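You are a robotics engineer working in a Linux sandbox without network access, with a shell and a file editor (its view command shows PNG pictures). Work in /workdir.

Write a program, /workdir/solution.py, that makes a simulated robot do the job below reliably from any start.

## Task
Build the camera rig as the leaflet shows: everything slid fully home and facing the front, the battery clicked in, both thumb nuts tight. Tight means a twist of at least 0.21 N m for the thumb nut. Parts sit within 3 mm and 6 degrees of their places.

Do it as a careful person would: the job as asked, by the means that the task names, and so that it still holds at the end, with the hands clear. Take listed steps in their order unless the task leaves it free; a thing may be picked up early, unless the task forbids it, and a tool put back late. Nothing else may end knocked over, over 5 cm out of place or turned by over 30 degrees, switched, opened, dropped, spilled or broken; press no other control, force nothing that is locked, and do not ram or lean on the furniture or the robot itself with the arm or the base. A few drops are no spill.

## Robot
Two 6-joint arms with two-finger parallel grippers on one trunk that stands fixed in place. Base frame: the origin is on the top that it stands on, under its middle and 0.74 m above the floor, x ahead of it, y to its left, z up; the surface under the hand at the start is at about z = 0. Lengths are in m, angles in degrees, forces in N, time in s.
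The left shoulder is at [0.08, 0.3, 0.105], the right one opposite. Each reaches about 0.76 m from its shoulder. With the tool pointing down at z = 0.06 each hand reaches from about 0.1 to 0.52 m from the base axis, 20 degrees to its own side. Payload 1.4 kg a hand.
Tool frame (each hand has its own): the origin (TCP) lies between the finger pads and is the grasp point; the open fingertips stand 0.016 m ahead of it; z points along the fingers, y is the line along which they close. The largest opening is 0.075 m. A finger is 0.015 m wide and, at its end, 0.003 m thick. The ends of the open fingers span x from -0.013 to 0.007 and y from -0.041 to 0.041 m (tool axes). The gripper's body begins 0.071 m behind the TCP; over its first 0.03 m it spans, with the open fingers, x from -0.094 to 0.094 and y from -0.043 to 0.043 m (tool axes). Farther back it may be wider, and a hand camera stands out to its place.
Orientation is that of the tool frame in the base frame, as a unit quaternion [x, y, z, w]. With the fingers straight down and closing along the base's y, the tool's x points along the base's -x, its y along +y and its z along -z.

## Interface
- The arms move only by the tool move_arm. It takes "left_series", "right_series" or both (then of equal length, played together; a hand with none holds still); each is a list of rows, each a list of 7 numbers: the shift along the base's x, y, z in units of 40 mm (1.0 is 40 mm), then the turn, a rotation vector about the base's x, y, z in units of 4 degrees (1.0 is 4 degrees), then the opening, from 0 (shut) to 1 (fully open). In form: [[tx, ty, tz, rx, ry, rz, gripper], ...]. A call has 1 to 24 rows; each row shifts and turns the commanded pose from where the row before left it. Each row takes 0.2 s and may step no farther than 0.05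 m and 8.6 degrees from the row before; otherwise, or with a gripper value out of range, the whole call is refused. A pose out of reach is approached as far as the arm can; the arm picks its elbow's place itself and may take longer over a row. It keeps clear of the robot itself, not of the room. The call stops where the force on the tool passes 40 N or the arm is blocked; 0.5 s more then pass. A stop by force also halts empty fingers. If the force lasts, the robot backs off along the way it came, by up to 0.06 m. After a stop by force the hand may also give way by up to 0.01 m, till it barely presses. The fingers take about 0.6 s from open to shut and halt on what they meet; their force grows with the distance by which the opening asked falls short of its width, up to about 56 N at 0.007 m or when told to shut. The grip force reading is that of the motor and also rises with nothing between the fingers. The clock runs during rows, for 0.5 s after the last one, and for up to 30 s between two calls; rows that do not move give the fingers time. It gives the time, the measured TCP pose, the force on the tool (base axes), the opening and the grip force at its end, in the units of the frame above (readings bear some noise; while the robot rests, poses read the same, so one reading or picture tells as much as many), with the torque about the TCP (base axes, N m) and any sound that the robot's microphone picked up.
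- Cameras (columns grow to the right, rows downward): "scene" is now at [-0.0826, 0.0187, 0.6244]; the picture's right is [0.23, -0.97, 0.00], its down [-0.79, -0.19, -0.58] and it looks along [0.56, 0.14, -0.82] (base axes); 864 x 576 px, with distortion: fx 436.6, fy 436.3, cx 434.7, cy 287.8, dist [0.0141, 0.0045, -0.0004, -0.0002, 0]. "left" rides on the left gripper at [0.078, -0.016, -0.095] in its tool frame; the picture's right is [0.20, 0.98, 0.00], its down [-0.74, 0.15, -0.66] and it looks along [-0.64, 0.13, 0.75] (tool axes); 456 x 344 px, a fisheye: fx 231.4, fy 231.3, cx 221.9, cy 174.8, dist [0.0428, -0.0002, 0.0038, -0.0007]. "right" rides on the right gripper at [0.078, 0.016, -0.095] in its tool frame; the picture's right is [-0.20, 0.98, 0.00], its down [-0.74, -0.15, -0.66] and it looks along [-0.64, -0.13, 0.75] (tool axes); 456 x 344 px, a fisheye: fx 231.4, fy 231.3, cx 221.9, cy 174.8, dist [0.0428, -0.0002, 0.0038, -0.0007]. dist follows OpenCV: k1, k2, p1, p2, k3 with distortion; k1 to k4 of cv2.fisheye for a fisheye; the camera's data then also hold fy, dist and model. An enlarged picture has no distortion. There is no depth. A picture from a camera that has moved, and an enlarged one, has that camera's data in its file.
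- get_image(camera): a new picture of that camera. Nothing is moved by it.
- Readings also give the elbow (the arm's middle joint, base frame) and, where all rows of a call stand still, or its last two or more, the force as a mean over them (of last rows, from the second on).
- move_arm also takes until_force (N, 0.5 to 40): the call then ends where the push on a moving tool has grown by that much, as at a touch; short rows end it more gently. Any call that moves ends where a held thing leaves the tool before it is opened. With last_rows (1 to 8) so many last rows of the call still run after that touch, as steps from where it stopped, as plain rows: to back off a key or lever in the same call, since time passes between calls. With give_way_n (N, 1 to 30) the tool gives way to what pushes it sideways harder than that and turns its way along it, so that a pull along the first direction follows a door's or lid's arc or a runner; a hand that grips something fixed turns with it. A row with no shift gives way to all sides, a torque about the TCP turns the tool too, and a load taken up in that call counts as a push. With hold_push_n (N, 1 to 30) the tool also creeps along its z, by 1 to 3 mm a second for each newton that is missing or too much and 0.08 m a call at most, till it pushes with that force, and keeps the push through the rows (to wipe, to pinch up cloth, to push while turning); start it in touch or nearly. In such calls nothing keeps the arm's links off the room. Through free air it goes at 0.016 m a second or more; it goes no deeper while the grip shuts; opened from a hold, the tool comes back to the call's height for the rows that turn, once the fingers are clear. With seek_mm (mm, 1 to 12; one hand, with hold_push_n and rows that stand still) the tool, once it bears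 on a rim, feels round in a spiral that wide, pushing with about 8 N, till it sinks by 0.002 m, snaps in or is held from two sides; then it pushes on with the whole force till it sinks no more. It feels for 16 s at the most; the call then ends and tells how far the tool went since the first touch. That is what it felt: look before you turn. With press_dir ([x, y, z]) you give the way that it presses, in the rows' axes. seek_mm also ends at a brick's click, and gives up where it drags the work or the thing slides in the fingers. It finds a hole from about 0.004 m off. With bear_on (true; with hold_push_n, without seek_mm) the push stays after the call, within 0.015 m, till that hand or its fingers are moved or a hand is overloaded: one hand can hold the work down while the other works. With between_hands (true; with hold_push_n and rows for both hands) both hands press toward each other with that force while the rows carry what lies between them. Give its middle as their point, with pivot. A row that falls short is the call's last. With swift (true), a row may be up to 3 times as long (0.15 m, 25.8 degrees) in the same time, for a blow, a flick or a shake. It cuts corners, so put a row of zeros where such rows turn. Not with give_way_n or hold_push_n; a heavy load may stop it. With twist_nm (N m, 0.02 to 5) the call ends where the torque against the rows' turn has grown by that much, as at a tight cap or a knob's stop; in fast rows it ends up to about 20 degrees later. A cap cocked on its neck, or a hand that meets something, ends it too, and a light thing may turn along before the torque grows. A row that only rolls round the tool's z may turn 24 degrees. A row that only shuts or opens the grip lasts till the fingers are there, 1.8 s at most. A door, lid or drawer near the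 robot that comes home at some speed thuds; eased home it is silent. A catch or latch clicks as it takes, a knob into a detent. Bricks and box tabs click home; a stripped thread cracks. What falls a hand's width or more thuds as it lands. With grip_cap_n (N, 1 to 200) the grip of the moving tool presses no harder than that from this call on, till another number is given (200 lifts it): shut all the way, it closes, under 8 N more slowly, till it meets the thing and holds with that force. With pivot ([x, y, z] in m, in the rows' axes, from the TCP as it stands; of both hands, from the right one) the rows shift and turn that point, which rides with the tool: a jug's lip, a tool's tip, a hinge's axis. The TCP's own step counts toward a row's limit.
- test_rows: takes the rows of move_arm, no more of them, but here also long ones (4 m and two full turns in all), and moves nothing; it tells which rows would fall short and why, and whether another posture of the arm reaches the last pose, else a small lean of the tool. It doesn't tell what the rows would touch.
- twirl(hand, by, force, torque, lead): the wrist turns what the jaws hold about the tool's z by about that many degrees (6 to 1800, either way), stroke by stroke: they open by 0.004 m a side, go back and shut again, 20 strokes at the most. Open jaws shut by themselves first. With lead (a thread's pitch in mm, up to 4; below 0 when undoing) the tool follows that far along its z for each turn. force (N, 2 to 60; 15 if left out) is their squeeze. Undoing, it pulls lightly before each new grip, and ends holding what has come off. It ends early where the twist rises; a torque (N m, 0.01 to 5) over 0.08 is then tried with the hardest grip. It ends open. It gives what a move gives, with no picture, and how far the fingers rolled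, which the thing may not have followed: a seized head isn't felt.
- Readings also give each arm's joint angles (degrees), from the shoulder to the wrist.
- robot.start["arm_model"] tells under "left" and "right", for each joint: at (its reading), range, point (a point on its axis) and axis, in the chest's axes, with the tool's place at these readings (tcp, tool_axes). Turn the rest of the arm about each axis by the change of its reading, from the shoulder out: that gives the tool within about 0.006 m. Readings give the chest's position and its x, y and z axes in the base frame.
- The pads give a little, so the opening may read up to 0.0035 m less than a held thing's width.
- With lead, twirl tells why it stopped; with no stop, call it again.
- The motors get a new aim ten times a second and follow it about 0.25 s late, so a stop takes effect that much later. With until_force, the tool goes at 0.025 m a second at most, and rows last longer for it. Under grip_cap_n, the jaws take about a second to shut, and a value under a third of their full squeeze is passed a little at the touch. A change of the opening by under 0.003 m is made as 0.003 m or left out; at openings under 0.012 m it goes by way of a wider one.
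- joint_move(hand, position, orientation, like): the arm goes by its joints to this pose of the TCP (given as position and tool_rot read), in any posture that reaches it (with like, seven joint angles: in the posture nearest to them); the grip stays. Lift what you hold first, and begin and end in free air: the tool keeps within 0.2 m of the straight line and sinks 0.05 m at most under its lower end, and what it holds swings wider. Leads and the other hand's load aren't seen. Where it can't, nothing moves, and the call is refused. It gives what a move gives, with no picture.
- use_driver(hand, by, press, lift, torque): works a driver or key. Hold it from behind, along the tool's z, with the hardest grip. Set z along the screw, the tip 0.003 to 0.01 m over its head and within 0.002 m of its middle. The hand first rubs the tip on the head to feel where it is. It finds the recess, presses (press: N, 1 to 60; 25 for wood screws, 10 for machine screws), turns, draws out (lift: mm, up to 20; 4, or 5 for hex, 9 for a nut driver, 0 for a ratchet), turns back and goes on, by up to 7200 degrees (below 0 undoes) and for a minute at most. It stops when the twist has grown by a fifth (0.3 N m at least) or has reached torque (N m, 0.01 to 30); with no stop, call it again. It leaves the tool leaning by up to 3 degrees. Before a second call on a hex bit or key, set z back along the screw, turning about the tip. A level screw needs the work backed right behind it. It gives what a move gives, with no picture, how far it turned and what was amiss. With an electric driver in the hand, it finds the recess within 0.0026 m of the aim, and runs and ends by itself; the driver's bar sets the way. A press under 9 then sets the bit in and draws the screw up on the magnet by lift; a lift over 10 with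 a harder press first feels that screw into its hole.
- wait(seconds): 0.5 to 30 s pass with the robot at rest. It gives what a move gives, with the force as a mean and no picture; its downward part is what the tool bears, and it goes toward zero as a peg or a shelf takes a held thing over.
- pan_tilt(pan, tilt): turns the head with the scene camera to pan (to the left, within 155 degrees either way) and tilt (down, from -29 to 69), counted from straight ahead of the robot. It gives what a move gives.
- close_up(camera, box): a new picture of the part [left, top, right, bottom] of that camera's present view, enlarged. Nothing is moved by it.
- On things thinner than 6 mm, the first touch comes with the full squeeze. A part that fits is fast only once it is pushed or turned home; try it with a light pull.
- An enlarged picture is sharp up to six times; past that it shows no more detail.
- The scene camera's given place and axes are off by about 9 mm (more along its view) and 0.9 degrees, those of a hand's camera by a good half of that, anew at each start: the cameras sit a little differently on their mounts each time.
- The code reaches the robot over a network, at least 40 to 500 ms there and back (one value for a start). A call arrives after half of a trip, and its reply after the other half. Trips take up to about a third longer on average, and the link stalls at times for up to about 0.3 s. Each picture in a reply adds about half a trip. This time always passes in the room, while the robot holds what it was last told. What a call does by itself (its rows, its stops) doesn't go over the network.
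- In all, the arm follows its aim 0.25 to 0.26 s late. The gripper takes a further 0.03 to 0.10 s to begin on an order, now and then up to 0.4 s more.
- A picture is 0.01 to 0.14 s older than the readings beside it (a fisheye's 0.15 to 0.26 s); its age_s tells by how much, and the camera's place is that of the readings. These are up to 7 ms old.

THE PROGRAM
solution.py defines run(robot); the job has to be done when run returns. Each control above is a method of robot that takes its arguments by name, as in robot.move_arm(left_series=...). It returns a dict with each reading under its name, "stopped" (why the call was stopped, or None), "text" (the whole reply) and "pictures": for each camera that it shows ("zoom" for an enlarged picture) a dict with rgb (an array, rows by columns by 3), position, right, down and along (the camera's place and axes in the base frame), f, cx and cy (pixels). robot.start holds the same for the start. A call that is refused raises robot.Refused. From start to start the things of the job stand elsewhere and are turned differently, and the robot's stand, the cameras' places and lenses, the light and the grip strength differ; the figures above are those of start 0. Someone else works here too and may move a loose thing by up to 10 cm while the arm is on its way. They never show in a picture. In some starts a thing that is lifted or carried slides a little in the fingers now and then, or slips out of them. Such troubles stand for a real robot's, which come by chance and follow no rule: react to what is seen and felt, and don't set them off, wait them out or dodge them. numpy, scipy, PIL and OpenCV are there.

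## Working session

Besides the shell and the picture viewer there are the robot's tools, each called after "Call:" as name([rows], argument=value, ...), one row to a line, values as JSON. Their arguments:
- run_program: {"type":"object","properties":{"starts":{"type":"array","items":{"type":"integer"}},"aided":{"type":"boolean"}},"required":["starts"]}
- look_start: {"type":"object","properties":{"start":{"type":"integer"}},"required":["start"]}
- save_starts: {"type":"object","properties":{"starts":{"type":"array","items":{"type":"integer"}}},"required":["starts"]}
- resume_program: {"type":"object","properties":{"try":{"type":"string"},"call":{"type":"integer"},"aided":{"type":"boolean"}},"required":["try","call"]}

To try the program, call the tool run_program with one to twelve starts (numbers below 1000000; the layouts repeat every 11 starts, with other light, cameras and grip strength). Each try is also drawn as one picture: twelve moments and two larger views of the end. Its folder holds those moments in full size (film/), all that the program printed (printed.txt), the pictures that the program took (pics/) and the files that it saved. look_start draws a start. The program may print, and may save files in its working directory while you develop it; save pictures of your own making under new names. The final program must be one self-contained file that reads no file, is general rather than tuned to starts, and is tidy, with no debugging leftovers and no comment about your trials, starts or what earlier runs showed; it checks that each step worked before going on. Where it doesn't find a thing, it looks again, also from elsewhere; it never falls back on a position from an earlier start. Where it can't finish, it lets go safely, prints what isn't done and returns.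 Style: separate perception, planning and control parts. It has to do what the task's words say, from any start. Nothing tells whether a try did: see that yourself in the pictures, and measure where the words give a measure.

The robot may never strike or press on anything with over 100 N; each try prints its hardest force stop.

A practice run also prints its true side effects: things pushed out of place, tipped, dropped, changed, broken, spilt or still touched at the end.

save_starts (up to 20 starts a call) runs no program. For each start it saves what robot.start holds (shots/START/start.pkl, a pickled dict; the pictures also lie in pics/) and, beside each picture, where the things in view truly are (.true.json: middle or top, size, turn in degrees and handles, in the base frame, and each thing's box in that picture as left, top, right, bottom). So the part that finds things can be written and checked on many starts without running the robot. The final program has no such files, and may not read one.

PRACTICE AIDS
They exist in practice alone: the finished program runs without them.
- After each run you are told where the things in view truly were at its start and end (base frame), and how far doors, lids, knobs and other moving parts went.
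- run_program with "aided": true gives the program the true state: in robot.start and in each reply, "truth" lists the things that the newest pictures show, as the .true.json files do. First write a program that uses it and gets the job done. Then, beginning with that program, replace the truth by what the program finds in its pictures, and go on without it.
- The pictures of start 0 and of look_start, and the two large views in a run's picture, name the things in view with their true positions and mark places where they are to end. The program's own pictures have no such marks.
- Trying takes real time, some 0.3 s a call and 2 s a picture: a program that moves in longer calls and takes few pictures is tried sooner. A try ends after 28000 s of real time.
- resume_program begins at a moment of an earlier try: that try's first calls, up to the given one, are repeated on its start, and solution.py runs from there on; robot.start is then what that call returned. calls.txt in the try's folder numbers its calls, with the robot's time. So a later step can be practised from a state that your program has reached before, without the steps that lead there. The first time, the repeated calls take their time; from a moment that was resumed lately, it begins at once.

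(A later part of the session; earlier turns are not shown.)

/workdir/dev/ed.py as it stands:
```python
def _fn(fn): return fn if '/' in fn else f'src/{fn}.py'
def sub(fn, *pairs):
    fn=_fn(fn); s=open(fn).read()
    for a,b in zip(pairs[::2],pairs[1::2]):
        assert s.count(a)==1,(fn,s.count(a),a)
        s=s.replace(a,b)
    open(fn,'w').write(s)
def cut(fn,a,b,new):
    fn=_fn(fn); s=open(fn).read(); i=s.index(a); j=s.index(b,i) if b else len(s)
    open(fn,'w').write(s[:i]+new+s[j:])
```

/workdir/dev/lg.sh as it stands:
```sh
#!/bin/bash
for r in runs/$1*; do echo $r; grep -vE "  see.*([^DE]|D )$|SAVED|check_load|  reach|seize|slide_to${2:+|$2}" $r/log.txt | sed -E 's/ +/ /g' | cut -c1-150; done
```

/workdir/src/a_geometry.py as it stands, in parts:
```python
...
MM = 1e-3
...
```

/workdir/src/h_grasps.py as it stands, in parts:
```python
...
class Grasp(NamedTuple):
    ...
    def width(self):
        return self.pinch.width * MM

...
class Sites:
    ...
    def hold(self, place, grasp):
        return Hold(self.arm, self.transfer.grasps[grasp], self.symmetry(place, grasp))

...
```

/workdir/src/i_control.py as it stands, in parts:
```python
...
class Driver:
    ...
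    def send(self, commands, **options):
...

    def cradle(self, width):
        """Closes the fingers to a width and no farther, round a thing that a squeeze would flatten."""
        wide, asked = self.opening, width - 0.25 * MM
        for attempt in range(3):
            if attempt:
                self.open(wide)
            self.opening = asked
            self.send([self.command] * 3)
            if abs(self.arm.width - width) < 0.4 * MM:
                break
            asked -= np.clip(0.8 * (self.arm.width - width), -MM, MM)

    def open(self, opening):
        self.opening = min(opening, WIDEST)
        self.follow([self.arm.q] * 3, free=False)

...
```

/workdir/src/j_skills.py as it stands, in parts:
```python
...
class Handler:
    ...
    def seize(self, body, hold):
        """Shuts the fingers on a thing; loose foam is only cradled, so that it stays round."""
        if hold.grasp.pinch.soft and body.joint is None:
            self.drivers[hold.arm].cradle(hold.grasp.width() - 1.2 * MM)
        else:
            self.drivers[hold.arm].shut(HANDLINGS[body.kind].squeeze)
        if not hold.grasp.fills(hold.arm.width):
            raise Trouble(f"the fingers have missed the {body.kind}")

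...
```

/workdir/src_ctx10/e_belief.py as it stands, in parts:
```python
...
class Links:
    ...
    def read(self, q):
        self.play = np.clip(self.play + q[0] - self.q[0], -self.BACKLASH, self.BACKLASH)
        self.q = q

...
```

Call:
run_program(starts=[105,104,3], aided=true)

```text
start 105: the program ran to its end; ended at 235 s after 144 calls; force stops 0; side effects: none; picture: runs/069_start105/film.png
truly, at the start (base frame, m): rig stand middle [0.407, 0.159, 0.082], turned -135.0 degrees; compact camera middle [0.553, 0.317, 0.035], turned -166.0 degrees; lens hood middle [0.528, 0.456, 0.025], turned 108.0 degrees; wooden grip middle [0.693, 0.392, 0.048], turned 50.0 degrees; wooden grip middle [0.16, -0.058, 0.048], turned 81.0 degrees; top bar middle [0.268, 0.426, 0.009], turned -127.0 degrees; camera light middle [0.09, -0.102, 0.03], turned -56.0 degrees; colour filter middle [0.243, 0.019, 0.034], turned -123.0 degrees; shotgun microphone middle [0.264, -0.097, 0.024], turned -170.0 degrees; foam windshield middle [0.105, 0.153, 0.015], turned -17.0 degrees; camera battery middle [0.422, 0.411, 0.008], turned 123.0 degrees; thumb nut middle [0.343, 0.273, 0.008], turned -114.0 degrees; thumb nut middle [0.245, 0.145, 0.008], turned -112.0 degrees; filter holder middle [0.243, 0.019, 0.011], turned -123.0 degrees; rig leaflet middle [0.575, -0.01, 0.273], turned -135.0 degrees
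truly, at the end (base frame, m): rig stand middle [0.407, 0.159, 0.082], turned -135.0 degrees; compact camera middle [0.553, 0.317, 0.035], turned -166.0 degrees; lens hood middle [0.528, 0.456, 0.025], turned 108.0 degrees; wooden grip middle [0.693, 0.392, 0.048], turned 50.0 degrees; wooden grip middle [0.16, -0.058, 0.048], turned 81.0 degrees; top bar middle [0.268, 0.426, 0.009], turned -127.0 degrees; camera light middle [0.09, -0.102, 0.03], turned -56.0 degrees; colour filter middle [0.243, 0.019, 0.034], turned -123.0 degrees; shotgun microphone middle [0.264, -0.097, 0.024], turned -170.0 degrees; foam windshield middle [0.105, 0.153, 0.015], turned -17.0 degrees; camera battery middle [0.422, 0.411, 0.008], turned 123.0 degrees; thumb nut middle [0.343, 0.273, 0.008], turned -114.0 degrees; thumb nut middle [0.245, 0.145, 0.008], turned -112.0 degrees; filter holder middle [0.243, 0.019, 0.011], turned -123.0 degrees; rig leaflet middle [0.575, -0.01, 0.273], turned -135.0 degrees

start 104: the program ran to its end; ended at 214 s after 144 calls; force stops 0; side effects: none; picture: runs/069_start104/film.png
truly, at the start (base frame, m): rig stand middle [0.427, 0.301, 0.082], turned -89.0 degrees; compact camera middle [0.453, 0.545, 0.035], turned -3.0 degrees; lens hood middle [0.278, 0.607, 0.025], turned -20.0 degrees; wooden grip middle [0.416, 0.763, 0.048], turned 52.0 degrees; wooden grip middle [0.181, 0.18, 0.048], turned 27.0 degrees; top bar middle [0.202, 0.373, 0.009], turned -82.0 degrees; camera light middle [0.465, 0.039, 0.03], turned 14.0 degrees; colour filter middle [0.382, 0.075, 0.034], turned -85.0 degrees; shotgun microphone middle [0.317, 0.048, 0.024], turned 13.0 degrees; foam windshield middle [0.483, -0.107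, 0.015], turned 158.0 degrees; camera battery middle [0.356, 0.533, 0.008], turned 6.0 degrees; thumb nut middle [0.411, 0.463, 0.008], turned -126.0 degrees; thumb nut middle [0.292, 0.268, 0.008], turned 46.0 degrees; filter holder middle [0.382, 0.075, 0.011], turned -85.0 degrees
truly, at the end (base frame, m): rig stand middle [0.427, 0.301, 0.082], turned -89.0 degrees; compact camera middle [0.453, 0.545, 0.035], turned -3.0 degrees; lens hood middle [0.278, 0.607, 0.025], turned -20.0 degrees; wooden grip middle [0.416, 0.763, 0.048], turned 52.0 degrees; wooden grip middle [0.181, 0.18, 0.048], turned 27.0 degrees; top bar middle [0.202, 0.373, 0.009], turned -82.0 degrees; camera light middle [0.465, 0.039, 0.03], turned 14.0 degrees; colour filter middle [0.382, 0.075, 0.034], turned -85.0 degrees; shotgun microphone middle [0.317, 0.048, 0.024], turned 13.0 degrees; foam windshield middle [0.483, -0.107, 0.015], turned 158.0 degrees; camera battery middle [0.356, 0.533, 0.008], turned 6.0 degrees; thumb nut middle [0.411, 0.463, 0.008], turned -126.0 degrees; thumb nut middle [0.292, 0.268, 0.008], turned 46.0 degrees; filter holder middle [0.382, 0.075, 0.011], turned -85.0 degrees

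start 3: the program ran to its end; ended at 260 s after 144 calls; force stops 0; side effects: none; picture: runs/069_start3/film.png
truly, at the start (base frame, m): rig stand middle [0.455, 0.049, 0.082], turned -136.0 degrees; compact camera middle [0.61, 0.232, 0.035], turned -101.0 degrees; lens hood middle [0.729, 0.278, 0.025], turned -5.0 degrees; wooden grip middle [0.819, 0.283, 0.048], turned 62.0 degrees; wooden grip middle [0.272, -0.206, 0.048], turned 15.0 degrees; top bar middle [0.356, 0.287, 0.009], turned 74.0 degrees; camera light middle [0.177, -0.149, 0.03], turned 114.0 degrees; colour filter middle [0.231, -0.03, 0.034], turned -109.0 degrees; shotgun microphone middle [0.232, 0.108, 0.024], turned 37.0 degrees; foam windshield middle [0.135, -0.009, 0.015], turned 165.0 degrees; camera battery middle [0.483, 0.233, 0.022], turned -111.0 degrees; thumb nut middle [0.429, 0.18, 0.008], turned -147.0 degrees; thumb nut middle [0.296, 0.044, 0.008], turned 104.0 degrees; filter holder middle [0.231, -0.03, 0.011], turned -109.0 degrees; rig leaflet middle [0.611, -0.116, 0.273], turned -135.0 degrees
truly, at the end (base frame, m): rig stand middle [0.455, 0.049, 0.082], turned -136.0 degrees; compact camera middle [0.61, 0.232, 0.035], turned -101.0 degrees; lens hood middle [0.729, 0.278, 0.025], turned -5.0 degrees; wooden grip middle [0.819, 0.283, 0.048], turned 62.0 degrees; wooden grip middle [0.272, -0.206, 0.048], turned 15.0 degrees; top bar middle [0.356, 0.287, 0.009], turned 74.0 degrees; camera light middle [0.177, -0.149, 0.03], turned 114.0 degrees; colour filter middle [0.231, -0.03, 0.034], turned -109.0 degrees; shotgun microphone middle [0.232, 0.108, 0.024], turned 37.0 degrees; foam windshield middle [0.135, -0.009, 0.015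], turned 165.0 degrees; camera battery middle [0.483, 0.233, 0.022], turned -111.0 degrees; thumb nut middle [0.429, 0.18, 0.008], turned -147.0 degrees; thumb nut middle [0.296, 0.044, 0.008], turned 104.0 degrees; filter holder middle [0.231, -0.03, 0.011], turned -109.0 degrees; rig leaflet middle [0.611, -0.116, 0.273], turned -135.0 degrees
```

```bash
cd /workdir && dev/lg.sh 069 | cut -c1-200
```

```text
runs/069_start104
12 left 200 jump [(30.0, 30.0), (30.0, 30.0), (30.0, 30.0), (30.0, 30.0)]
24 left 200 two [(30.0, 30.0), (30.0, 30.0), (30.0, 30.0), (30.0, 30.0)]
36 left 200 ramp [(30.0, 30.0), (30.0, 30.0), (29.3, 29.3), (29.3, 29.3)]
48 left 30 jump [(29.5, 29.5), (29.6, 29.6), (29.6, 29.6), (29.8, 29.8)]
60 left 30 two [(29.8, 29.8), (30.0, 30.0), (30.0, 30.0), (29.3, 29.3)]
72 left 30 ramp [(29.5, 29.5), (29.6, 29.6), (29.6, 29.6), (29.6, 29.6)]
84 right 200 jump [(30.0, 30.0), (30.0, 30.0), (30.0, 30.0), (30.0, 30.0)]
96 right 200 two [(30.0, 30.0), (30.0, 30.0), (30.0, 30.0), (30.0, 30.0)]
108 right 200 ramp [(29.5, 29.5), (29.5, 29.5), (29.6, 29.6), (29.6, 29.6)]
120 right 30 jump [(30.0, 30.0), (30.0, 30.0), (31.4, 31.4), (29.3, 29.3)]
132 right 30 two [(29.5, 29.5), (29.5, 29.5), (29.8, 29.8), (29.8, 29.8)]
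144 right 30 ramp [(29.3, 29.3), (29.5, 29.5), (29.5, 29.5), (29.5, 29.5)]
runs/069_start105
12 left 200 jump [(30.0, 30.0), (30.0, 30.0), (30.0, 30.0), (30.0, 30.0)]
24 left 200 two [(30.0, 30.0), (30.0, 30.0), (30.0, 30.0), (30.0, 30.0)]
36 left 200 ramp [(30.0, 30.0), (30.0, 30.0), (30.0, 30.0), (29.6, 29.6)]
48 left 30 jump [(30.4, 30.4), (29.6, 29.6), (29.3, 29.3), (28.9, 28.9)]
60 left 30 two [(30.0, 30.0), (30.0, 30.0), (30.0, 30.0), (30.0, 30.0)]
72 left 30 ramp [(30.0, 30.0), (30.0, 30.0), (30.0, 30.0), (30.0, 30.0)]
84 right 200 jump [(30.0, 30.0), (30.0, 30.0), (30.0, 30.0), (30.0, 30.0)]
96 right 200 two [(30.0, 30.0), (30.0, 30.0), (30.0, 30.0), (30.0, 30.0)]
108 right 200 ramp [(30.0, 30.0), (30.0, 30.0), (30.0, 30.0), (29.6, 29.6)]
120 right 30 jump [(30.4, 30.4), (30.0, 30.0), (30.0, 30.0), (29.6, 29.6)]
132 right 30 two [(29.6, 29.6), (29.6, 29.6), (30.0, 30.0), (30.0, 30.0)]
144 right 30 ramp [(30.0, 30.0), (30.0, 30.0), (30.0, 30.0), (29.6, 29.6)]
runs/069_start3
12 left 200 jump [(29.9, 29.9), (29.9, 29.9), (29.9, 29.9), (29.9, 29.9)]
24 left 200 two [(29.9, 29.9), (29.9, 29.9), (29.9, 29.9), (29.9, 29.9)]
36 left 200 ramp [(29.9, 29.9), (29.9, 29.9), (30.3, 30.3), (30.3, 30.3)]
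48 left 30 jump [(29.2, 29.2), (29.2, 29.2), (28.6, 28.6), (29.6, 29.6)]
60 left 30 two [(29.6, 29.6), (29.9, 29.9), (29.9, 29.9), (29.9, 29.9)]
72 left 30 ramp [(29.9, 29.9), (29.9, 29.9), (29.9, 29.9), (29.2, 29.2)]
84 right 200 jump [(29.9, 29.9), (29.9, 29.9), (29.9, 29.9), (29.9, 29.9)]
96 right 200 two [(29.9, 29.9), (29.9, 29.9), (29.9, 29.9), (29.9, 29.9)]
108 right 200 ramp [(29.9, 29.9), (30.3, 30.3), (30.3, 30.3), (30.3, 30.3)]
120 right 30 jump [(30.3, 30.3), (30.3, 30.3), (30.9, 30.9), (30.3, 30.3)]
132 right 30 two [(30.3, 30.3), (30.3, 30.3), (29.2, 29.2), (29.6, 29.6)]
144 right 30 ramp [(29.6, 29.6), (29.6, 29.6), (29.6, 29.6), (29.6, 29.6)]
```

```bash
cd /workdir && cat > /tmp/e.py <<'EOF'
exec(open('dev/ed.py').read())
s = open('src/i_control.py').read()
a, b = s.index('    def cradle'), s.index('    def open(self')
s = s[:a] + '''    def cradle(self, opening):
        """Closes the fingers to an opening and no farther; they stop exactly only without a cap on their force."""
        self.opening, self.squeeze = opening, None
        self.send([self.command] * 4, grip_cap_n=200)

''' + s[b:]
open('src/i_control.py', 'w').write(s)
sub('j_skills', 'cradle(hold.grasp.width() - 1.2 * MM)', 'cradle(hold.grasp.width() - 1.5 * MM)')
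EOF
python3 /tmp/e.py; python3 dev/sh.py '068*' 440 906 937 938 943 944 && echo ok
```

```text
ok
```

View /workdir/out/a.png

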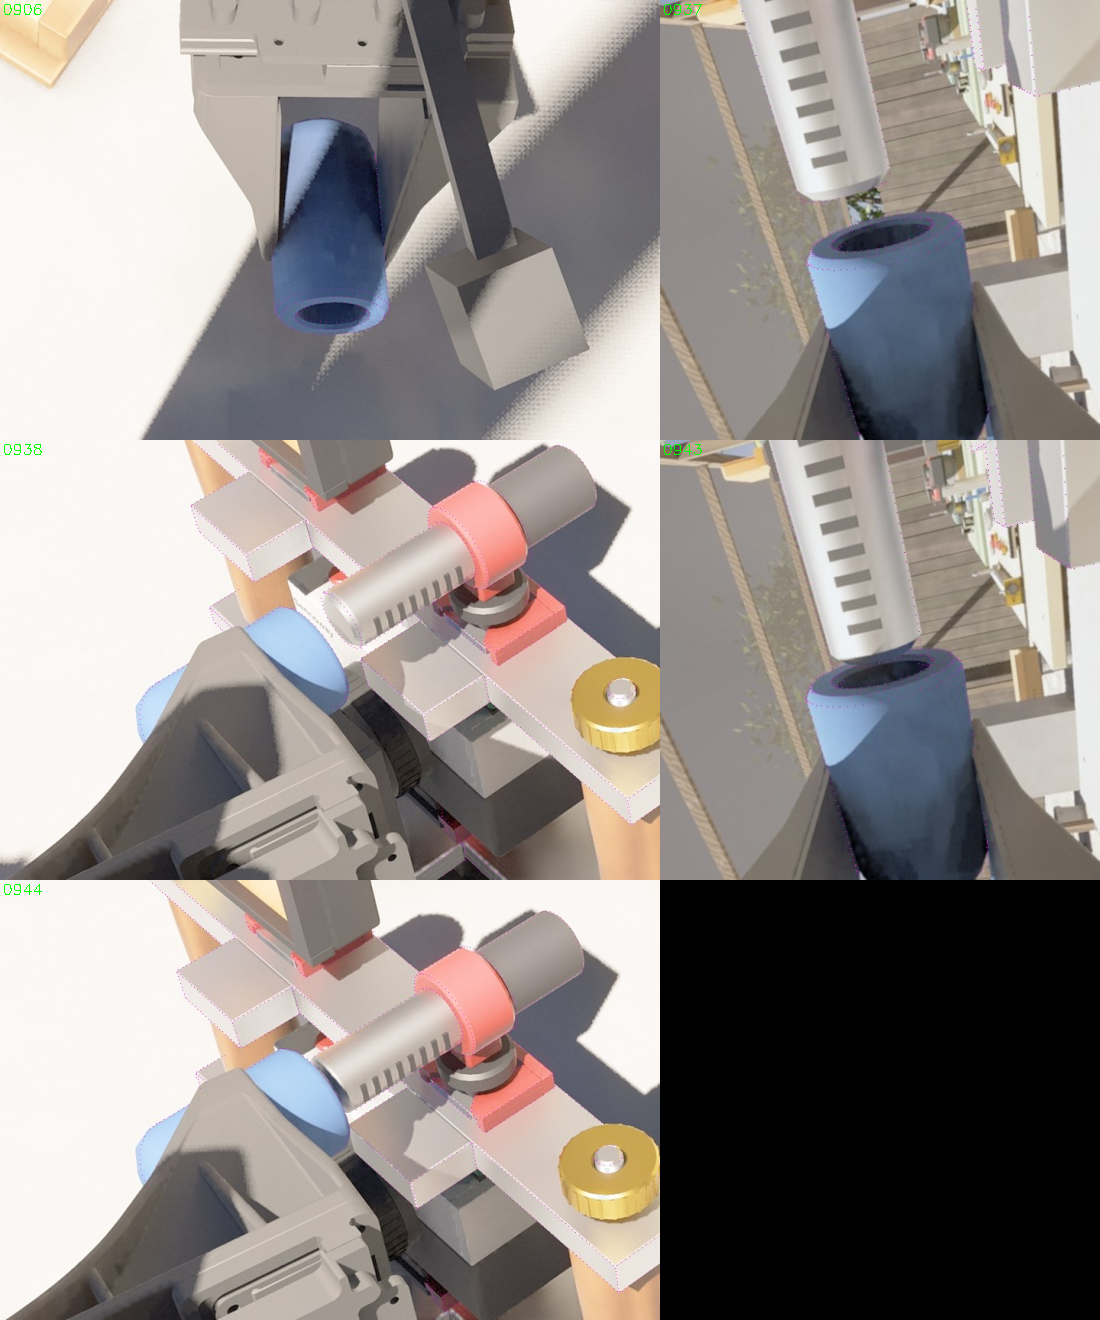

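```bash
cd /workdir && awk '$1>=920 && $1<=960' runs/068_start105/log.txt | cut -c1-130 | sed -E 's/ +/ /g'; sed -n 1,60p src/d_vision.py | cut -c1-160
```

```text
920 see r windshield 1.00 356mm [1.8 1.0 -0.9 0.1 0.2 0.5] 
920 see r holder 0.85 298mm [-0.3 -0.4 -0.5 -0.3 0.3 0.3] 
920 overlook True
922 see r windshield 1.17 324mm [-0.1 0.2 -3.8 0.0 0.1 -0.3] 
924 see r windshield 1.06 345mm [0.0 0.7 -1.0 0.1 0.0 -0.1] 
925 reach [0.1 -0.3 0.8 0.0 0.1 0.2]
926 cradle 29.8 -> 30.0
926 seize 30.0/31 1.9
928 see r windshield 0.96 331mm [-0.6 0.4 -1.0 -0.2 0.0 -0.1] 
928 check_load [-0.2 -0.2 2.6 -0.0 0.0 0.2]
932 see r windshield 1.01 320mm [-0.7 0.2 -0.1 -0.3 -0.0 0.2] 
932 check_load [-0.3 -0.2 2.2 0.0 0.1 0.0]
933 see r stand 1.32 42mm [-1.0 1.3 0.8 0.2 0.1 -0.0] 
933 see r bar 0.83 279mm [0.4 1.4 -0.0 -0.3 -0.1 -0.2] 
933 see r microphone 0.91 76mm [0.3 -0.2 0.4 0.1 -0.0 -0.1] 
933 see r windshield 0.75 330mm [-0.6 0.5 0.1 0.1 0.0 0.1] 
934 see r bar 0.92 453mm [-0.3 0.0 -0.2 0.2 -0.1 0.1] 
934 see r microphone 1.11 90mm [0.1 0.0 0.1 0.2 0.0 -0.1] 
934 see r windshield 0.92 328mm [-0.3 0.0 -0.0 -0.1 -0.0 -0.1] 
935 see s stand 0.91 154mm [-0.0 0.2 0.1 0.0 0.0 0.1] 
935 see s bar 1.22 755mm [-0.0 -0.2 0.1 -0.1 0.0 -0.1] 
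935 see s microphone 0.93 410mm [-0.0 -0.1 -0.2 -0.1 0.0 0.2] 
935 see s windshield 1.05 112mm [-5.1 -0.6 0.1 -0.0 0.0 -1.1] WIDE
935 study [[-3.4, -62.7, 1.1]] [0. 0. 0.]
937 see r bar 1.19 118mm [-0.3 0.4 0.6 0.0 -0.0 0.2] 
937 see r microphone 1.21 83mm [0.1 0.2 0.2 0.0 -0.0 -0.0] 
937 see r windshield 1.03 297mm [5.5 0.7 -0.1 -0.2 -0.0 1.6] WIDE
938 see s stand 0.83 191mm [-0.1 -0.6 -0.2 0.0 -0.0 -0.1] 
938 see s bar 1.22 811mm [-0.0 -0.2 0.0 -0.1 0.0 -0.1] 
938 see s microphone 0.95 409mm [-0.0 -0.1 -0.2 -0.1 0.0 0.1] 
938 see s windshield 1.02 105mm [-4.9 -1.0 0.2 0.1 0.0 -1.1] WIDE
938 study [[0.1, -49.6, -5.4]] [0. 0. 0.]
938 approach [[0.1, -49.6, -5.4]] doubt [0.7 0.5 0.4 0.5 1.2 1.0]
942 home_in 0.45
943 see r bar 1.14 203mm [-0.2 0.8 0.1 0.1 -0.1 -0.0] 
943 see r microphone 0.98 92mm [0.3 0.0 0.3 -0.0 -0.0 0.0] 
943 see r windshield 1.00 271mm [5.2 1.0 -0.0 -0.4 -0.0 1.2] WIDE
944 see s stand 0.71 115mm [-0.3 -0.9 0.0 -0.0 0.0 -0.3] WIDE
944 see s bar 1.23 828mm [0.4 0.5 0.1 -0.1 -0.0 0.2] 
944 see s microphone 1.01 349mm [0.1 0.4 -0.0 0.2 0.1 0.1] 
944 see s windshield 0.94 106mm [-5.1 -1.0 0.1 0.1 0.0 -1.0] WIDE
944 study [[0.0, -42.9, -0.5]] [0. 0. 0.]
945 move_in [[0.6, -29.4, -0.8]] [-1. -2. -1.] w 30.0
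949 see r stand 1.00 10mm [-0.2 -0.2 -0.6 -0.1 0.1 0.0] few
949 see r bar 1.28 165mm [-0.4 0.4 0.1 -0.0 0.0 0.1] 
949 see r microphone 0.96 177mm [0.5 -0.2 0.5 0.1 0.0 -0.0] 
949 see s stand 0.89 72mm [-0.1 -0.3 -0.1 0.0 -0.0 -0.1] 
949 see s bar 1.20 790mm [0.2 0.2 0.1 -0.1 -0.0 0.1] 
949 see s microphone 0.96 323mm [0.2 0.4 -0.0 0.3 0.0 0.3] 
949 see r windshield 0.93 272mm [2.6 7.5 0.4 -0.2 2.6 1.1] 
949 see s windshield 0.97 105mm [-1.2 -0.3 0.7 -0.2 -1.0 -0.2] 
949 sight windshield True short 28.8 beside 1.5 turn 1.0 askew 2.2
950 see r stand 0.80 12mm [0.4 0.1 0.4 0.1 -0.2 -0.0] few
950 see r bar 1.26 168mm [-0.3 0.1 0.0 0.0 -0.0 -0.0] 
950 see r microphone 1.07 176mm [0.2 -0.1 -0.1 -0.1 0.0 -0.1] 
951 slide_to short 13.3 beside 2.8 turn 2.4 [-1. -0. -2.]
952 slide_to short -1.6 beside 2.8 turn 2.4 [-4. -3. -2.]
955 see r stand 1.13 26mm [-0.2 -0.1 -1.0 -0.1 0.1 0.0] few
955 see r bar 1.53 9mm [-0.0 0.1 -0.2 0.0 0.0 0.0] few
955 see r microphone 0.88 128mm [0.4 -0.3 1.1 -0.1 0.0 -0.2] 
955 see s stand 0.88 112mm [-0.1 -0.3 -0.1 0.0 -0.0 0.0] 
955 see s bar 1.18 595mm [0.1 0.2 0.1 -0.1 -0.0 0.1] 
955 see s microphone 1.07 140mm [0.7 0.3 -0.3 -0.2 0.2 -0.3] 
955 see r windshield 0.84 203mm [1.8 2.3 -0.4 3.2 1.5 3.2] 
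955 see s windshield 1.03 98mm [-0.8 -0.4 0.1 -0.3 0.2 -7.8] WIDE
955 sight windshield True short -0.9 beside 0.6 turn 5.4 askew 0.6
959 see r stand 0.87 29mm [-0.0 -0.2 -0.8 -0.1 0.0 -0.0] few
959 see r bar 1.14 145mm [-0.5 0.6 0.1 0.0 0.0 0.0] 
959 see r microphone 0.90 105mm [0.2 -0.3 0.4 0.2 0.0 -0.1] 
959 see s stand 0.95 181mm [-0.1 -0.2 -0.0 0.0 -0.0 -0.0] 
959 see s bar 1.18 548mm [0.1 0.1 0.1 -0.1 0.0 0.1] 
959 see s microphone 1.05 142mm [0.3 0.1 -0.1 0.1 0.1 -0.2] 
959 see r windshield 1.18 211mm [2.2 6.3 -1.1 0.3 2.0 0.6] 
959 see s windshield 0.84 163mm [-1.1 -0.3 0.6 -0.3 -1.2 -0.8] 
959 sight windshield True short 0.2 beside 0.8 turn 0.1 askew 0.7


# =====================================================================================
# Perception: fitting models to the edges in pictures
# =====================================================================================

class View:
    """A picture with its lens and with the camera's place as the robot gives it."""

    def __init__(self, picture, camera):
        self.camera, self.rgb = camera, np.asarray(picture["rgb"])
        axes = np.array([picture["right"], picture["down"], picture["along"]], float).T
        self.given = pose(picture["position"], Rotation.from_matrix(axes).as_matrix())
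        self.f = float(picture["f"])
        self.scale = np.array([self.f, picture.get("fy", self.f)], float)
        self.centre = np.array([picture["cx"], picture["cy"]], float)
        self.lens, self.dist = picture.get("model"), picture.get("dist")
        self.size = np.array(self.rgb.shape[1::-1])
        self._levels = []

    def project(self, points):
        """Pixels of points given in the camera's own axes."""
        z = points[..., 2:]
        if self.lens == "fisheye":
            radius = np.linalg.norm(points[..., :2], axis=-1, keepdims=True) + 1e-12
            angle = np.minimum(np.arctan2(radius, z), 1.5)
            flat = points[..., :2] / radius * angle * np.polyval([*self.dist[::-1], 1], angle ** 2)
        else:
            flat = points[..., :2] / np.maximum(z, 1e-3)
            if self.lens is not None:
                k1, k2, p1, p2, k3 = self.dist
                square = (flat ** 2).sum(-1, keepdims=True)
                skew = 2 * flat * (flat @ [p2, p1])[..., None] + square * [p2, p1]
                flat = flat * np.polyval([k3, k2, k1, 1], square) + skew
        return flat * self.scale + self.centre

    def shows(self, pixels, border=2.0):
        inside = ((pixels > border) & (pixels < self.size - 1 - border)).all(-1)
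        if self.lens == "fisheye":
            inside &= np.linalg.norm(pixels - self.centre, axis=-1) < 1.08 * self.f - border
        return inside

    def level(self, n):
        """The picture's log colours, halved n times."""
        if not self._levels:
            self._levels.append(np.log(cv2.GaussianBlur(self.rgb.astype(np.float32), (0, 0), 0.7) + DARK_FLOOR))
        while len(self._levels) <= n:
            self._levels.append(cv2.pyrDown(self._levels[-1]))
        return self._levels[n]

    def sample(self, pixels, n=0):
        """Log colours at pixels (..., 2) of the full picture."""
        at = (pixels / 2 ** n).astype(np.float32).reshape(len(pixels), -1, 2)
        found = cv2.remap(self.level(n), at, None, cv2.INTER_LINEAR, borderMode=cv2.BORDER_REPLICATE)
        return found.reshape(pixels.shape[:-1] + (3,))


DARK_FLOOR = 12.0
```

```bash
cd /workdir && sed -n 60,247p src/d_vision.py | cut -c1-170
```

```text
def trace(models, poses, eye, rays):
    """What rays from an eye hit first: distances, normals, log colours and the models' numbers."""
    t = np.where(rays[:, 2] < -1e-3, -(eye[2] + 0.3 * MM) / np.minimum(rays[:, 2], -1e-3), np.inf)
    normals, which = np.tile(Z, (len(rays), 1)), np.full(len(rays), -1)
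    colours = np.where(t[:, None] < 1.2, np.array(TABLE_COLOUR, float), np.nan)
    for i, (model, T) in enumerate(zip(models, poses)):
        back = np.linalg.inv(T)
        ways = rays @ back[:3, :3].T
        stretch = np.linalg.norm(ways, axis=1)
        hit, normal, solid = model.cast(apply(back, eye), ways / stretch[:, None])
        first = hit / stretch < t
        t[first], which[first] = hit[first] / stretch[first], i
        normals[first], colours[first] = unit(normal[first] @ back[:3, :3]), model.colours[solid[first]]
    return t, normals, np.log(colours + DARK_FLOOR), which


def unhidden(screens, eye, points):
    """Whether nothing of some placed models stands between an eye and points."""
    return trace(*zip(*screens), eye, unit(points - eye))[0] > np.linalg.norm(points - eye, axis=1) - 2 * MM


class Edges:
    """The edge points of some models that one view should show."""

    def __init__(self, view, camera, models, poses, wanted, spacing, limit=260):
        eye, to_camera = camera[:3, 3], inv(camera)
        found = [(np.zeros((0, 3)),) * 3 + (np.zeros(0, int), np.zeros(0))]
        for i in wanted:
            T = poses[i]
            sharp, points, tangents = models[i].outline(apply(np.linalg.inv(T), eye))
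            sharp, points, tangents = apply(T, sharp), apply(T, points), tangents @ T[:3, :3].T
            local = apply(to_camera, points)
            pixels = view.project(local)
            length = np.linalg.norm(view.project(local + Model.STEP * tangents @ camera[:3, :3]) - pixels, axis=1)
            length *= view.shows(pixels, 4) & (local[:, 2] > 0.02)
            gap = max(spacing, length.sum() / (2 * limit))
            keep = np.flatnonzero(np.diff(np.floor(np.cumsum(np.minimum(length / gap, 1))), prepend=0) > 0)
            found.append((sharp[keep], points[keep], tangents[keep], np.full(len(keep), i),
                          Model.STEP * np.maximum(1, gap / length[keep])))
        sharp, points, tangents, body, span = [np.concatenate(column) for column in zip(*found)]
        distance = np.linalg.norm(sharp - eye, axis=1)
        rays = unit(sharp - eye)
        across = unit(np.cross(rays, tangents))
        offset = across * (0.25 * MM / distance[:, None])
        t, normals, colours, which = [a.reshape((2, len(rays)) + a.shape[1:]) for a in
                                      trace(models, poses, eye, unit(np.vstack([rays + offset, rays - offset])))]
        slack = 0.5 * MM + 0.6 * MM / np.maximum(np.abs((normals * rays).sum(-1)), 0.06)
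        step = colours[0] - colours[1]
        bend = (normals[0] * normals[1]).sum(1) < 0.9
        jump = np.minimum(t.max(0), 9) - np.minimum(t.min(0), 9) > 2 * MM + slack.max(0)
        paint = np.nan_to_num(np.abs(step).max(1), nan=1) > 0.2
        keep = ((t > distance - slack).all(0) & ((which == body) & (t < distance + slack)).any(0)
                & (bend | jump | paint))
        self.view, self.points, self.body, self.span = view, points[keep], body[keep], span[keep]
        self.step, self.distance, across = np.nan_to_num(step[keep]), distance[keep], across[keep]
        self.plain = (~paint & ~bend)[keep]
        local = apply(to_camera, self.points)
        self.pixels = view.project(local)
        slopes = np.stack([view.project(local + 1e-5 * axis) - self.pixels for axis in camera[:3, :3]], 2) / 1e-5
        along = unit((slopes @ tangents[keep, :, None])[..., 0])
        self.normals = along[:, ::-1] * [1, -1]
        self.normals *= np.sign((self.normals * (slopes @ across[..., None])[..., 0]).sum(1))[:, None]
        self.gradient = (self.normals[:, None] @ slopes)[:, 0]

    def peaks(self, level, reach, count=5):
        """The picture's edges across each point: their offsets in pixels and how well they suit it (0 to 1)."""
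        size = 2 ** level
        offsets = np.arange(-reach - 2, reach + 3) * size
        along = self.normals[:, ::-1] * [1, -1]
        pixels = (self.pixels[:, None, None] + offsets[:, None, None] * self.normals[:, None, None]
                  + (np.arange(-2, 3) * 1.3 * size)[:, None] * along[:, None, None])
        colours = self.view.sample(pixels, level)
        slope = colours[:, 2:] - colours[:, :-2]
        mean = slope.mean(2)
        light = mean.mean(2)
        expected_light = self.step.mean(1, keepdims=True)
        expected_hue = self.step - expected_light
        wrong_way = (np.abs(expected_light) > 0.7) & (light * expected_light < 0)
        grey = np.abs(light) * np.where(wrong_way, 0.15, 1.0)
        hue = np.maximum(((mean - light[..., None]) * unit(expected_hue)[:, None]).sum(2), 0)
        coloured = np.linalg.norm(expected_hue, axis=1, keepdims=True) > 0.3
        strength = np.where(coloured, 0.8 * hue + 0.03 * grey, grey)
        skew = np.abs((colours[:, 1:-1, 3:] - colours[:, 1:-1, :2]).mean((2, 3))) * 0.5
        before, here, after = strength[:, :-2], strength[:, 1:-1], strength[:, 2:]
        weight = here ** 2 / (here ** 2 + 0.03 ** 2 + (1.5 * skew[:, 1:-1]) ** 2)
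        weight *= 0.6 + 0.4 * here / (here + 0.15)
        weight *= (here > before) & (here >= after) & self.view.shows(pixels[:, 2:-2, 2], size)
        between = np.clip(0.5 * (before - after) / np.minimum(before - 2 * here + after, -1e-9), -0.5, 0.5)
        best = np.argsort(-weight, axis=1)[:, :count]
        return (np.take_along_axis(offsets[2:-2] + between * size, best, 1),
                np.take_along_axis(weight, best, 1))


class Fit:
    """Finds the unknowns that make models lie on the edges of pictures.

    place(x) gives the cameras' poses and the bodies' poses; x has a normal prior.
    Only the wanted bodies are fitted, the others just hide them.
    """

    def __init__(self, views, models, wanted, place, covariance, start=None):
        self.views, self.models, self.wanted, self.place = views, models, list(wanted), place
        self.prior = np.linalg.inv(covariance)
        self.x = np.zeros(len(covariance)) if start is None else np.array(start, float)
        self.covariance = covariance
        self.random = np.random.default_rng(0)
        self.support, self.length, self.score = {}, {}, 0.0

    def motions(self):
        """Poses of cameras and bodies, and their twists per unknown."""
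        cameras, poses = self.place(self.x)
        frames = np.array([*cameras, *poses])
        twists = np.zeros((len(frames), 6, len(self.x)))
        back = np.linalg.inv(frames)
        for k in range(len(self.x)):
            moved = self.place(self.x + 1e-6 * np.eye(len(self.x))[k])
            change = (np.array([*moved[0], *moved[1]]) - frames) @ back / 1e-6
            twists[:, :, k] = change[:, [0, 1, 2, 2, 0, 1], [3, 3, 3, 1, 2, 0]]
        return cameras, poses, twists[:len(cameras)], twists[len(cameras):]

    def measure(self, spread, spacing):
        """Edge candidates for all model points, searched as far as the covariance `spread` lets them stray."""
        cameras, poses, camera_twists, body_twists = self.motions()
        rows = []
        for view, camera, camera_twist in zip(self.views, cameras, camera_twists):
            edges = Edges(view, camera, self.models, poses, self.wanted, spacing)
            if not len(edges.points):
                continue
            lever = np.hstack([edges.gradient, np.cross(edges.points, edges.gradient)])
            slopes = (lever[:, None] @ (body_twists[edges.body] - camera_twist))[:, 0]
            stray = 2.5 * np.percentile(np.sqrt(((slopes @ spread) * slopes).sum(1)), 85) + 3
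            level = int(np.clip(np.ceil(np.log2(stray / 22)), 0, 3))
            offsets, weights = edges.peaks(level, int(min(stray / 2 ** level, 30)) + 1, 6)
            per_metre = np.linalg.norm(edges.gradient, axis=1)
            noise = np.hypot(0.8 * 2 ** level, 0.25 * MM * per_metre)
            worth = np.minimum(edges.span / (6 * MM), 1) * np.where(edges.plain, 0.4, 1.0)
            rows.append((slopes / noise[:, None], offsets / noise[:, None], weights, worth, edges.body, edges.span))
        return [np.concatenate(column) for column in zip(*rows)] if rows else None

    def search(self, slopes, offsets, weights, worth, spread):
        """The best step within the spread, by sifting random steps."""
        pick = self.random.permutation(len(slopes))[:350]
        share = worth[pick] * worth.sum() / worth[pick].sum()
        slopes, half = slopes[pick].astype(np.float32), 80
        grid = np.arange(-half, half + 1) / 2
        row = (np.arange(len(pick)) * len(grid) + half)[None]
        root = np.linalg.cholesky(spread + 1e-14 * np.eye(len(spread)))
        steps = self.random.normal(size=(2500, len(spread))) @ root.T * 1.1
        for width, stride in ((2.2, 0.45), (1.8, 0.3), (1.5, 0.2), (1.3, 0.12), (1.1, 0.07), (1.0, 0.04)):
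            table = (weights[pick, :, None] * np.exp(-0.5 * ((grid - offsets[pick, :, None]) / width) ** 2)).max(1)
            table = (np.log(0.25 + table) * share[:, None]).astype(np.float32).ravel()
            index = np.clip(np.rint(2 * steps.astype(np.float32) @ slopes.T), -half, half).astype(np.int32)
            total = self.x + steps
            value = table[index + row].sum(1) - 0.5 * ((total @ self.prior) * total).sum(1)
            best = steps[np.argsort(-value)[:40]]
            fresh = self.random.normal(size=(800, len(spread))) @ root.T * stride * self.random.uniform(0.2, 1, (800, 1))
            mates = best[self.random.integers(0, 40, (2, 800))]
            fresh += (mates[0] - mates[1]) * self.random.uniform(0, 0.8, (800, 1))
            steps = np.vstack([best, np.tile(best, (20, 1)) + fresh])
        return best[0]

    def settle(self, step, slopes, offsets, weights, worth, body, span):
        for width in (2.0, 1.6, 1.3, 1.1, 1.0, 1.0, 1.0):
            near = weights * np.exp(-0.5 * ((offsets - (slopes @ step)[:, None]) / width) ** 2)
            trust = near / (near.sum(1, keepdims=True) + 0.25) * worth[:, None]
            information = slopes.T @ (slopes * trust.sum(1)[:, None]) + self.prior
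            step = np.linalg.solve(information, slopes.T @ (trust * offsets).sum(1) - self.prior @ self.x)
        self.x, self.covariance = self.x + step, np.linalg.inv(information)
        match = near.max(1)
        for i in self.wanted:
            mine = body == i
            self.length[i] = span[mine].sum()
            self.support[i] = (match * worth)[mine].sum() / (worth[mine].sum() + 1e-9)
        self.score = (np.log(0.25 + match) * worth).sum() / worth.sum() - math.log(0.25)

    def run(self, spread=None, searches=2, spacing=5.0):
        spread = self.covariance if spread is None else spread
        for round_ in range(searches + 2):
            found = self.measure(spread, spacing)
            if found is None:
                self.support, self.length = {i: 0.0 for i in self.wanted}, {i: 0.0 for i in self.wanted}
                break
            step = self.search(*found[:4], spread) if round_ < searches else np.zeros(len(self.x))
            self.settle(step, *found)
            narrowed = spread / 9 + self.covariance
            spread = narrowed if round_ + 1 < searches else 2 * self.covariance
        return self
```

```bash
cd /workdir && python3 dev/build.py dev/m10.py state=046_start105/state_filter.pkl setbacks=3 dump=windshield; cat dev/c1.py | head -30; sed -n 1,60p src/b_solids.py | cut -c1-150 | grep -n "class\|def\|\"\"\"" ; grep -n "class Drum" -A48 src/b_solids.py | cut -c1-170
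```

```text
import sys; sys.path.insert(0,'/workdir/dev')
exec(open('dev/env.py').read())
import pickle, json
CFG={}; LAYOUTS=json.load(open('dev/layouts.json'))
os.chdir('/tmp'); exec(open('/workdir/dev/hooks.py').read()); os.chdir('/workdir')
class Dummy: start=None; Refused=Exception
ROBOT=Counted(Dummy())
CFG['draw']=0
def pic_of(d): return dict(d['pic'],rgb=cv2.imdecode(d['pic']['jpg'],1))
def offline(run):
    S,D=pickle.load(open(f'runs/{run}/data.pkl','rb')); r=Dummy(); r.start=S; return Counted(r),D
def set_arms(w,d):
    for a,q,p in zip(w.arms,d['q'],d['play']):
        a.tool.fade(stride(a.q,q)); a.links.read(q); a.links.play=p; a.q=q
RUNS=[f'033_start{n}' for n in [110,*range(100,110),9]]
7:class Block:
8:    """The convex hull of some corners (mm), with a colour and rounded edges."""
10:    def __init__(self, corners, colour, bevel=0.4, drawn=True):
16:    def distance(self, points):
19:    def edges(self, step):
20:        """Points on the edges with their tangents and the normals of both faces."""
32:    def faces(self, step):
41:class Drum:
42:    """A cylinder or tube (mm) between two points on its axis."""
44:    def __init__(self, start, end, radius, colour, bore=0.0, bevel=0.4, drawn=True):
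54:    def ring(self, count):
58:    def distance(self, points):
41:class Drum:
42-    """A cylinder or tube (mm) between two points on its axis."""
43-
44-    def __init__(self, start, end, radius, colour, bore=0.0, bevel=0.4, drawn=True):
45-        self.start, self.end = np.asarray(start, float) * MM, np.asarray(end, float) * MM
46-        self.radius, self.bore, self.bevel = radius * MM, bore * MM, bevel * MM
47-        self.colour, self.drawn = colour, drawn
48-        self.axis, self.length = unit(self.end - self.start), np.linalg.norm(self.end - self.start)
49-        self.u = unit(np.cross(self.axis, X if abs(self.axis[0]) < 0.9 else Y))
50-        self.v = np.cross(self.axis, self.u)
51-        ring = self.ring(12)[0] * self.radius * 1.03
52-        self.corners = np.vstack([self.start + ring, self.end + ring])
53-
54-    def ring(self, count):
55-        angle = (np.arange(count)[:, None] + 0.5) * 2 * math.pi / count
56-        return np.cos(angle) * self.u + np.sin(angle) * self.v, np.cos(angle) * self.v - np.sin(angle) * self.u
57-
58-    def distance(self, points):
59-        along = (points - self.start) @ self.axis
60-        radial = np.linalg.norm(points - self.start - along[..., None] * self.axis, axis=-1)
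61-        beyond, aside = np.maximum(-along, along - self.length), radial - self.radius
62-        return np.where((beyond > 0) & (aside > 0), np.hypot(beyond, aside), np.maximum(beyond, aside))
63-
64-    def edges(self, step):
65-        for radius, outward in ((self.radius, 1), (self.bore, -1)):
66-            if radius > 0:
67-                normals, tangents = self.ring(max(10, int(2 * math.pi * radius / step)))
68-                yield self.start + radius * normals, tangents, outward * normals, -self.axis
69-                yield self.end + radius * normals, tangents, outward * normals, self.axis
70-
71-    def faces(self, step):
72-        for along in np.arange(step, self.length, step):
73-            yield self.start + along * self.axis + self.radius * self.ring(int(7 * self.radius / step) + 3)[0]
74-        for radius, end in itertools.product(np.arange(self.bore, self.radius, step), (self.start, self.end)):
75-            yield end + radius * self.ring(int(7 * radius / step) + 1)[0]
76-
77-    def flanks(self, eye, step):
78-        """Points on the outlines that the round side shows to an eye, and their tangents."""
79-        toward = eye - self.start
80-        toward = toward - (toward @ self.axis) * self.axis
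81-        share = self.radius / np.linalg.norm(toward)
82-        if share >= 1:
83-            return np.zeros((0, 3)), np.zeros((0, 3))
84-        toward = unit(toward)
85-        sides = share * toward + np.outer([-1, 1], math.sqrt(1 - share ** 2) * np.cross(self.axis, toward))
86-        count = max(1, int(self.length / step + 0.01))
87-        line = self.start + ((np.arange(count) + 0.5) / count * self.length)[:, None] * self.axis
88-        return np.tile(line, (2, 1)) + self.radius * np.repeat(sides, count, 0), np.tile(self.axis, (2 * count, 1))
89-
```

Call:
resume_program(try="046_start105", call=835)

```text
start 105: the program ran to its end; ended at 1960 s after 58 calls; force stops 0; side effects: none; picture: runs/070_start105/film.png
truly, at the start (base frame, m): rig stand middle [0.407, 0.159, 0.082], turned -135.0 degrees; compact camera middle [0.553, 0.317, 0.035], turned -166.0 degrees; lens hood middle [0.528, 0.456, 0.025], turned 108.0 degrees; wooden grip middle [0.693, 0.392, 0.048], turned 50.0 degrees; wooden grip middle [0.16, -0.058, 0.048], turned 81.0 degrees; top bar middle [0.268, 0.426, 0.009], turned -127.0 degrees; camera light middle [0.09, -0.102, 0.03], turned -56.0 degrees; colour filter middle [0.243, 0.019, 0.034], turned -123.0 degrees; shotgun microphone middle [0.264, -0.097, 0.024], turned -170.0 degrees; foam windshield middle [0.105, 0.153, 0.015], turned -17.0 degrees; camera battery middle [0.422, 0.411, 0.008], turned 123.0 degrees; thumb nut middle [0.343, 0.273, 0.008], turned -114.0 degrees; thumb nut middle [0.245, 0.145, 0.008], turned -112.0 degrees; filter holder middle [0.243, 0.019, 0.011], turned -123.0 degrees; rig leaflet middle [0.575, -0.01, 0.273], turned -135.0 degrees
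truly, at the end (base frame, m): rig stand middle [0.406, 0.16, 0.082], turned -135.0 degrees; compact camera middle [0.398, 0.169, 0.075], turned -135.0 degrees; lens hood middle [0.372, 0.194, 0.079], turned -135.0 degrees; wooden grip middle [0.484, 0.231, 0.087], turned -23.0 degrees; wooden grip middle [0.335, 0.083, 0.087], turned 93.0 degrees; top bar middle [0.401, 0.165, 0.144], turned -135.0 degrees; camera light middle [0.44, 0.19, 0.177], turned -134.0 degrees; colour filter middle [0.435, 0.195, 0.195], turned -134.0 degrees; shotgun microphone middle [0.373, 0.129, 0.171], turned -135.0 degrees; foam windshield middle [0.102, 0.155, 0.015], turned -17.0 degrees; camera battery middle [0.39, 0.137, 0.104], turned 45.0 degrees; thumb nut middle [0.484, 0.231, 0.154], turned -94.0 degrees; thumb nut middle [0.335, 0.082, 0.154], turned 128.0 degrees; filter holder middle [0.244, 0.018, 0.011], turned -123.0 degrees
Setback: the windshield does not lie in the fingers as it should.
Setback: the left arm has met something.
Setback: the left arm has met something.
Setback: the windshield does not lie in the fingers as it should.
```

```bash
cd /workdir && dev/lg.sh 070 | cut -c1-200; ls runs/070*/dump*
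```

```text
runs/070_start105
835 ===== windshield cpu 0 13:04:29
835 plan_leg windshield l(0, -2, 15.5)10deg cost 5.6 put [ 0.15 -0.07]
838 overlook True
844 cradle 29.5 -> 30.8
846 see l windshield 1.11 329mm [-0.6 1.7 -29.1 0.4 -0.0 0.0] WIDE
849 see l windshield 0.15 324mm [0.1 0.1 -0.1 -0.2 -0.0 -0.2] BAD
850 see s windshield 0.21 331mm [0.9 0.8 -0.5 -0.1 -0.0 0.1] BAD
850 TROUBLE the windshield does not lie in the fingers as it should
850 ===== windshield cpu 4 13:04:54
851 TROUBLE the windshield has slipped
854 go_to_lookout 40 left [0.11 0.12 0.19]
856 recall windshield False
857 trials l windshield [ g0.63 f1.14 e15] [ g0.63 f0.66 e0]
857 accept windshield cert 15 [0.1 0.15 0.02]
857 search left missing [] cpu 7
862 go_to_lookout 26 right [0.2 0.09 0.22]
864 bear_out windshield ok
864 plan_leg windshield l(0, -2, 15.5)33deg cost 5.6 seat
871 overlook True
872 text: left hand out of reach, approached as far as the arm can: row 9 (row 9: the arm would meet the robot's body; short by 0.005 m and 1.0 degree
874 text: left hand out of reach, approached as far as the arm can: row 2 (row 2: the arm would meet the robot's body; short by 0.005 m and 0.0 degree
874 TROUBLE the left arm has met something
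874 ===== windshield cpu 13 13:05:44
875 text: left hand out of reach, approached as far as the arm can: row 1 (row 1: the arm would meet the robot's body; short by 0.008 m and 0.0 degree
875 plan_leg windshield l(0, -2, 15.5)34deg cost 5.7 seat
877 overlook True
878 text: left hand out of reach, approached as far as the arm can: row 11 (row 11: the arm would meet the robot's body; short by 0.003 m and 1.0 degr
880 text: left hand out of reach, approached as far as the arm can: row 1 (row 1: the arm would meet the robot's body; short by 0.009 m and 1.0 degree
880 TROUBLE the left arm has met something
880 ===== windshield cpu 14 13:05:52
881 plan_leg windshield l(0, -2, 15.5)10deg cost 6.1 put [ 0.15 -0.07]
884 overlook True
890 cradle 29.5 -> 30.0
892 see l windshield 0.15 343mm [-0.1 -1.9 -0.6 -3.1 0.0 0.2] BAD
893 TROUBLE the windshield does not lie in the fingers as it should
893 ===== windshield cpu 16 13:06:08
893 FINISHED ['camera', 'battery', 'hood', 'left grip', 'right grip', 'top bar', 'left nut', 'right nut', 'light', 'microphone', 'filter'] cpu 16 13:0
runs/070_start105/dump0838.pkl
runs/070_start105/dump0840.pkl
runs/070_start105/dump0842.pkl
runs/070_start105/dump0846.pkl
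runs/070_start105/dump0849.pkl
runs/070_start105/dump0850.pkl
runs/070_start105/dump0864.pkl
runs/070_start105/dump0871.pkl
runs/070_start105/dump0873.pkl
runs/070_start105/dump0877.pkl
runs/070_start105/dump0879.pkl
runs/070_start105/dump0884.pkl
runs/070_start105/dump0886.pkl
runs/070_start105/dump0888.pkl
runs/070_start105/dump0892.pkl
```

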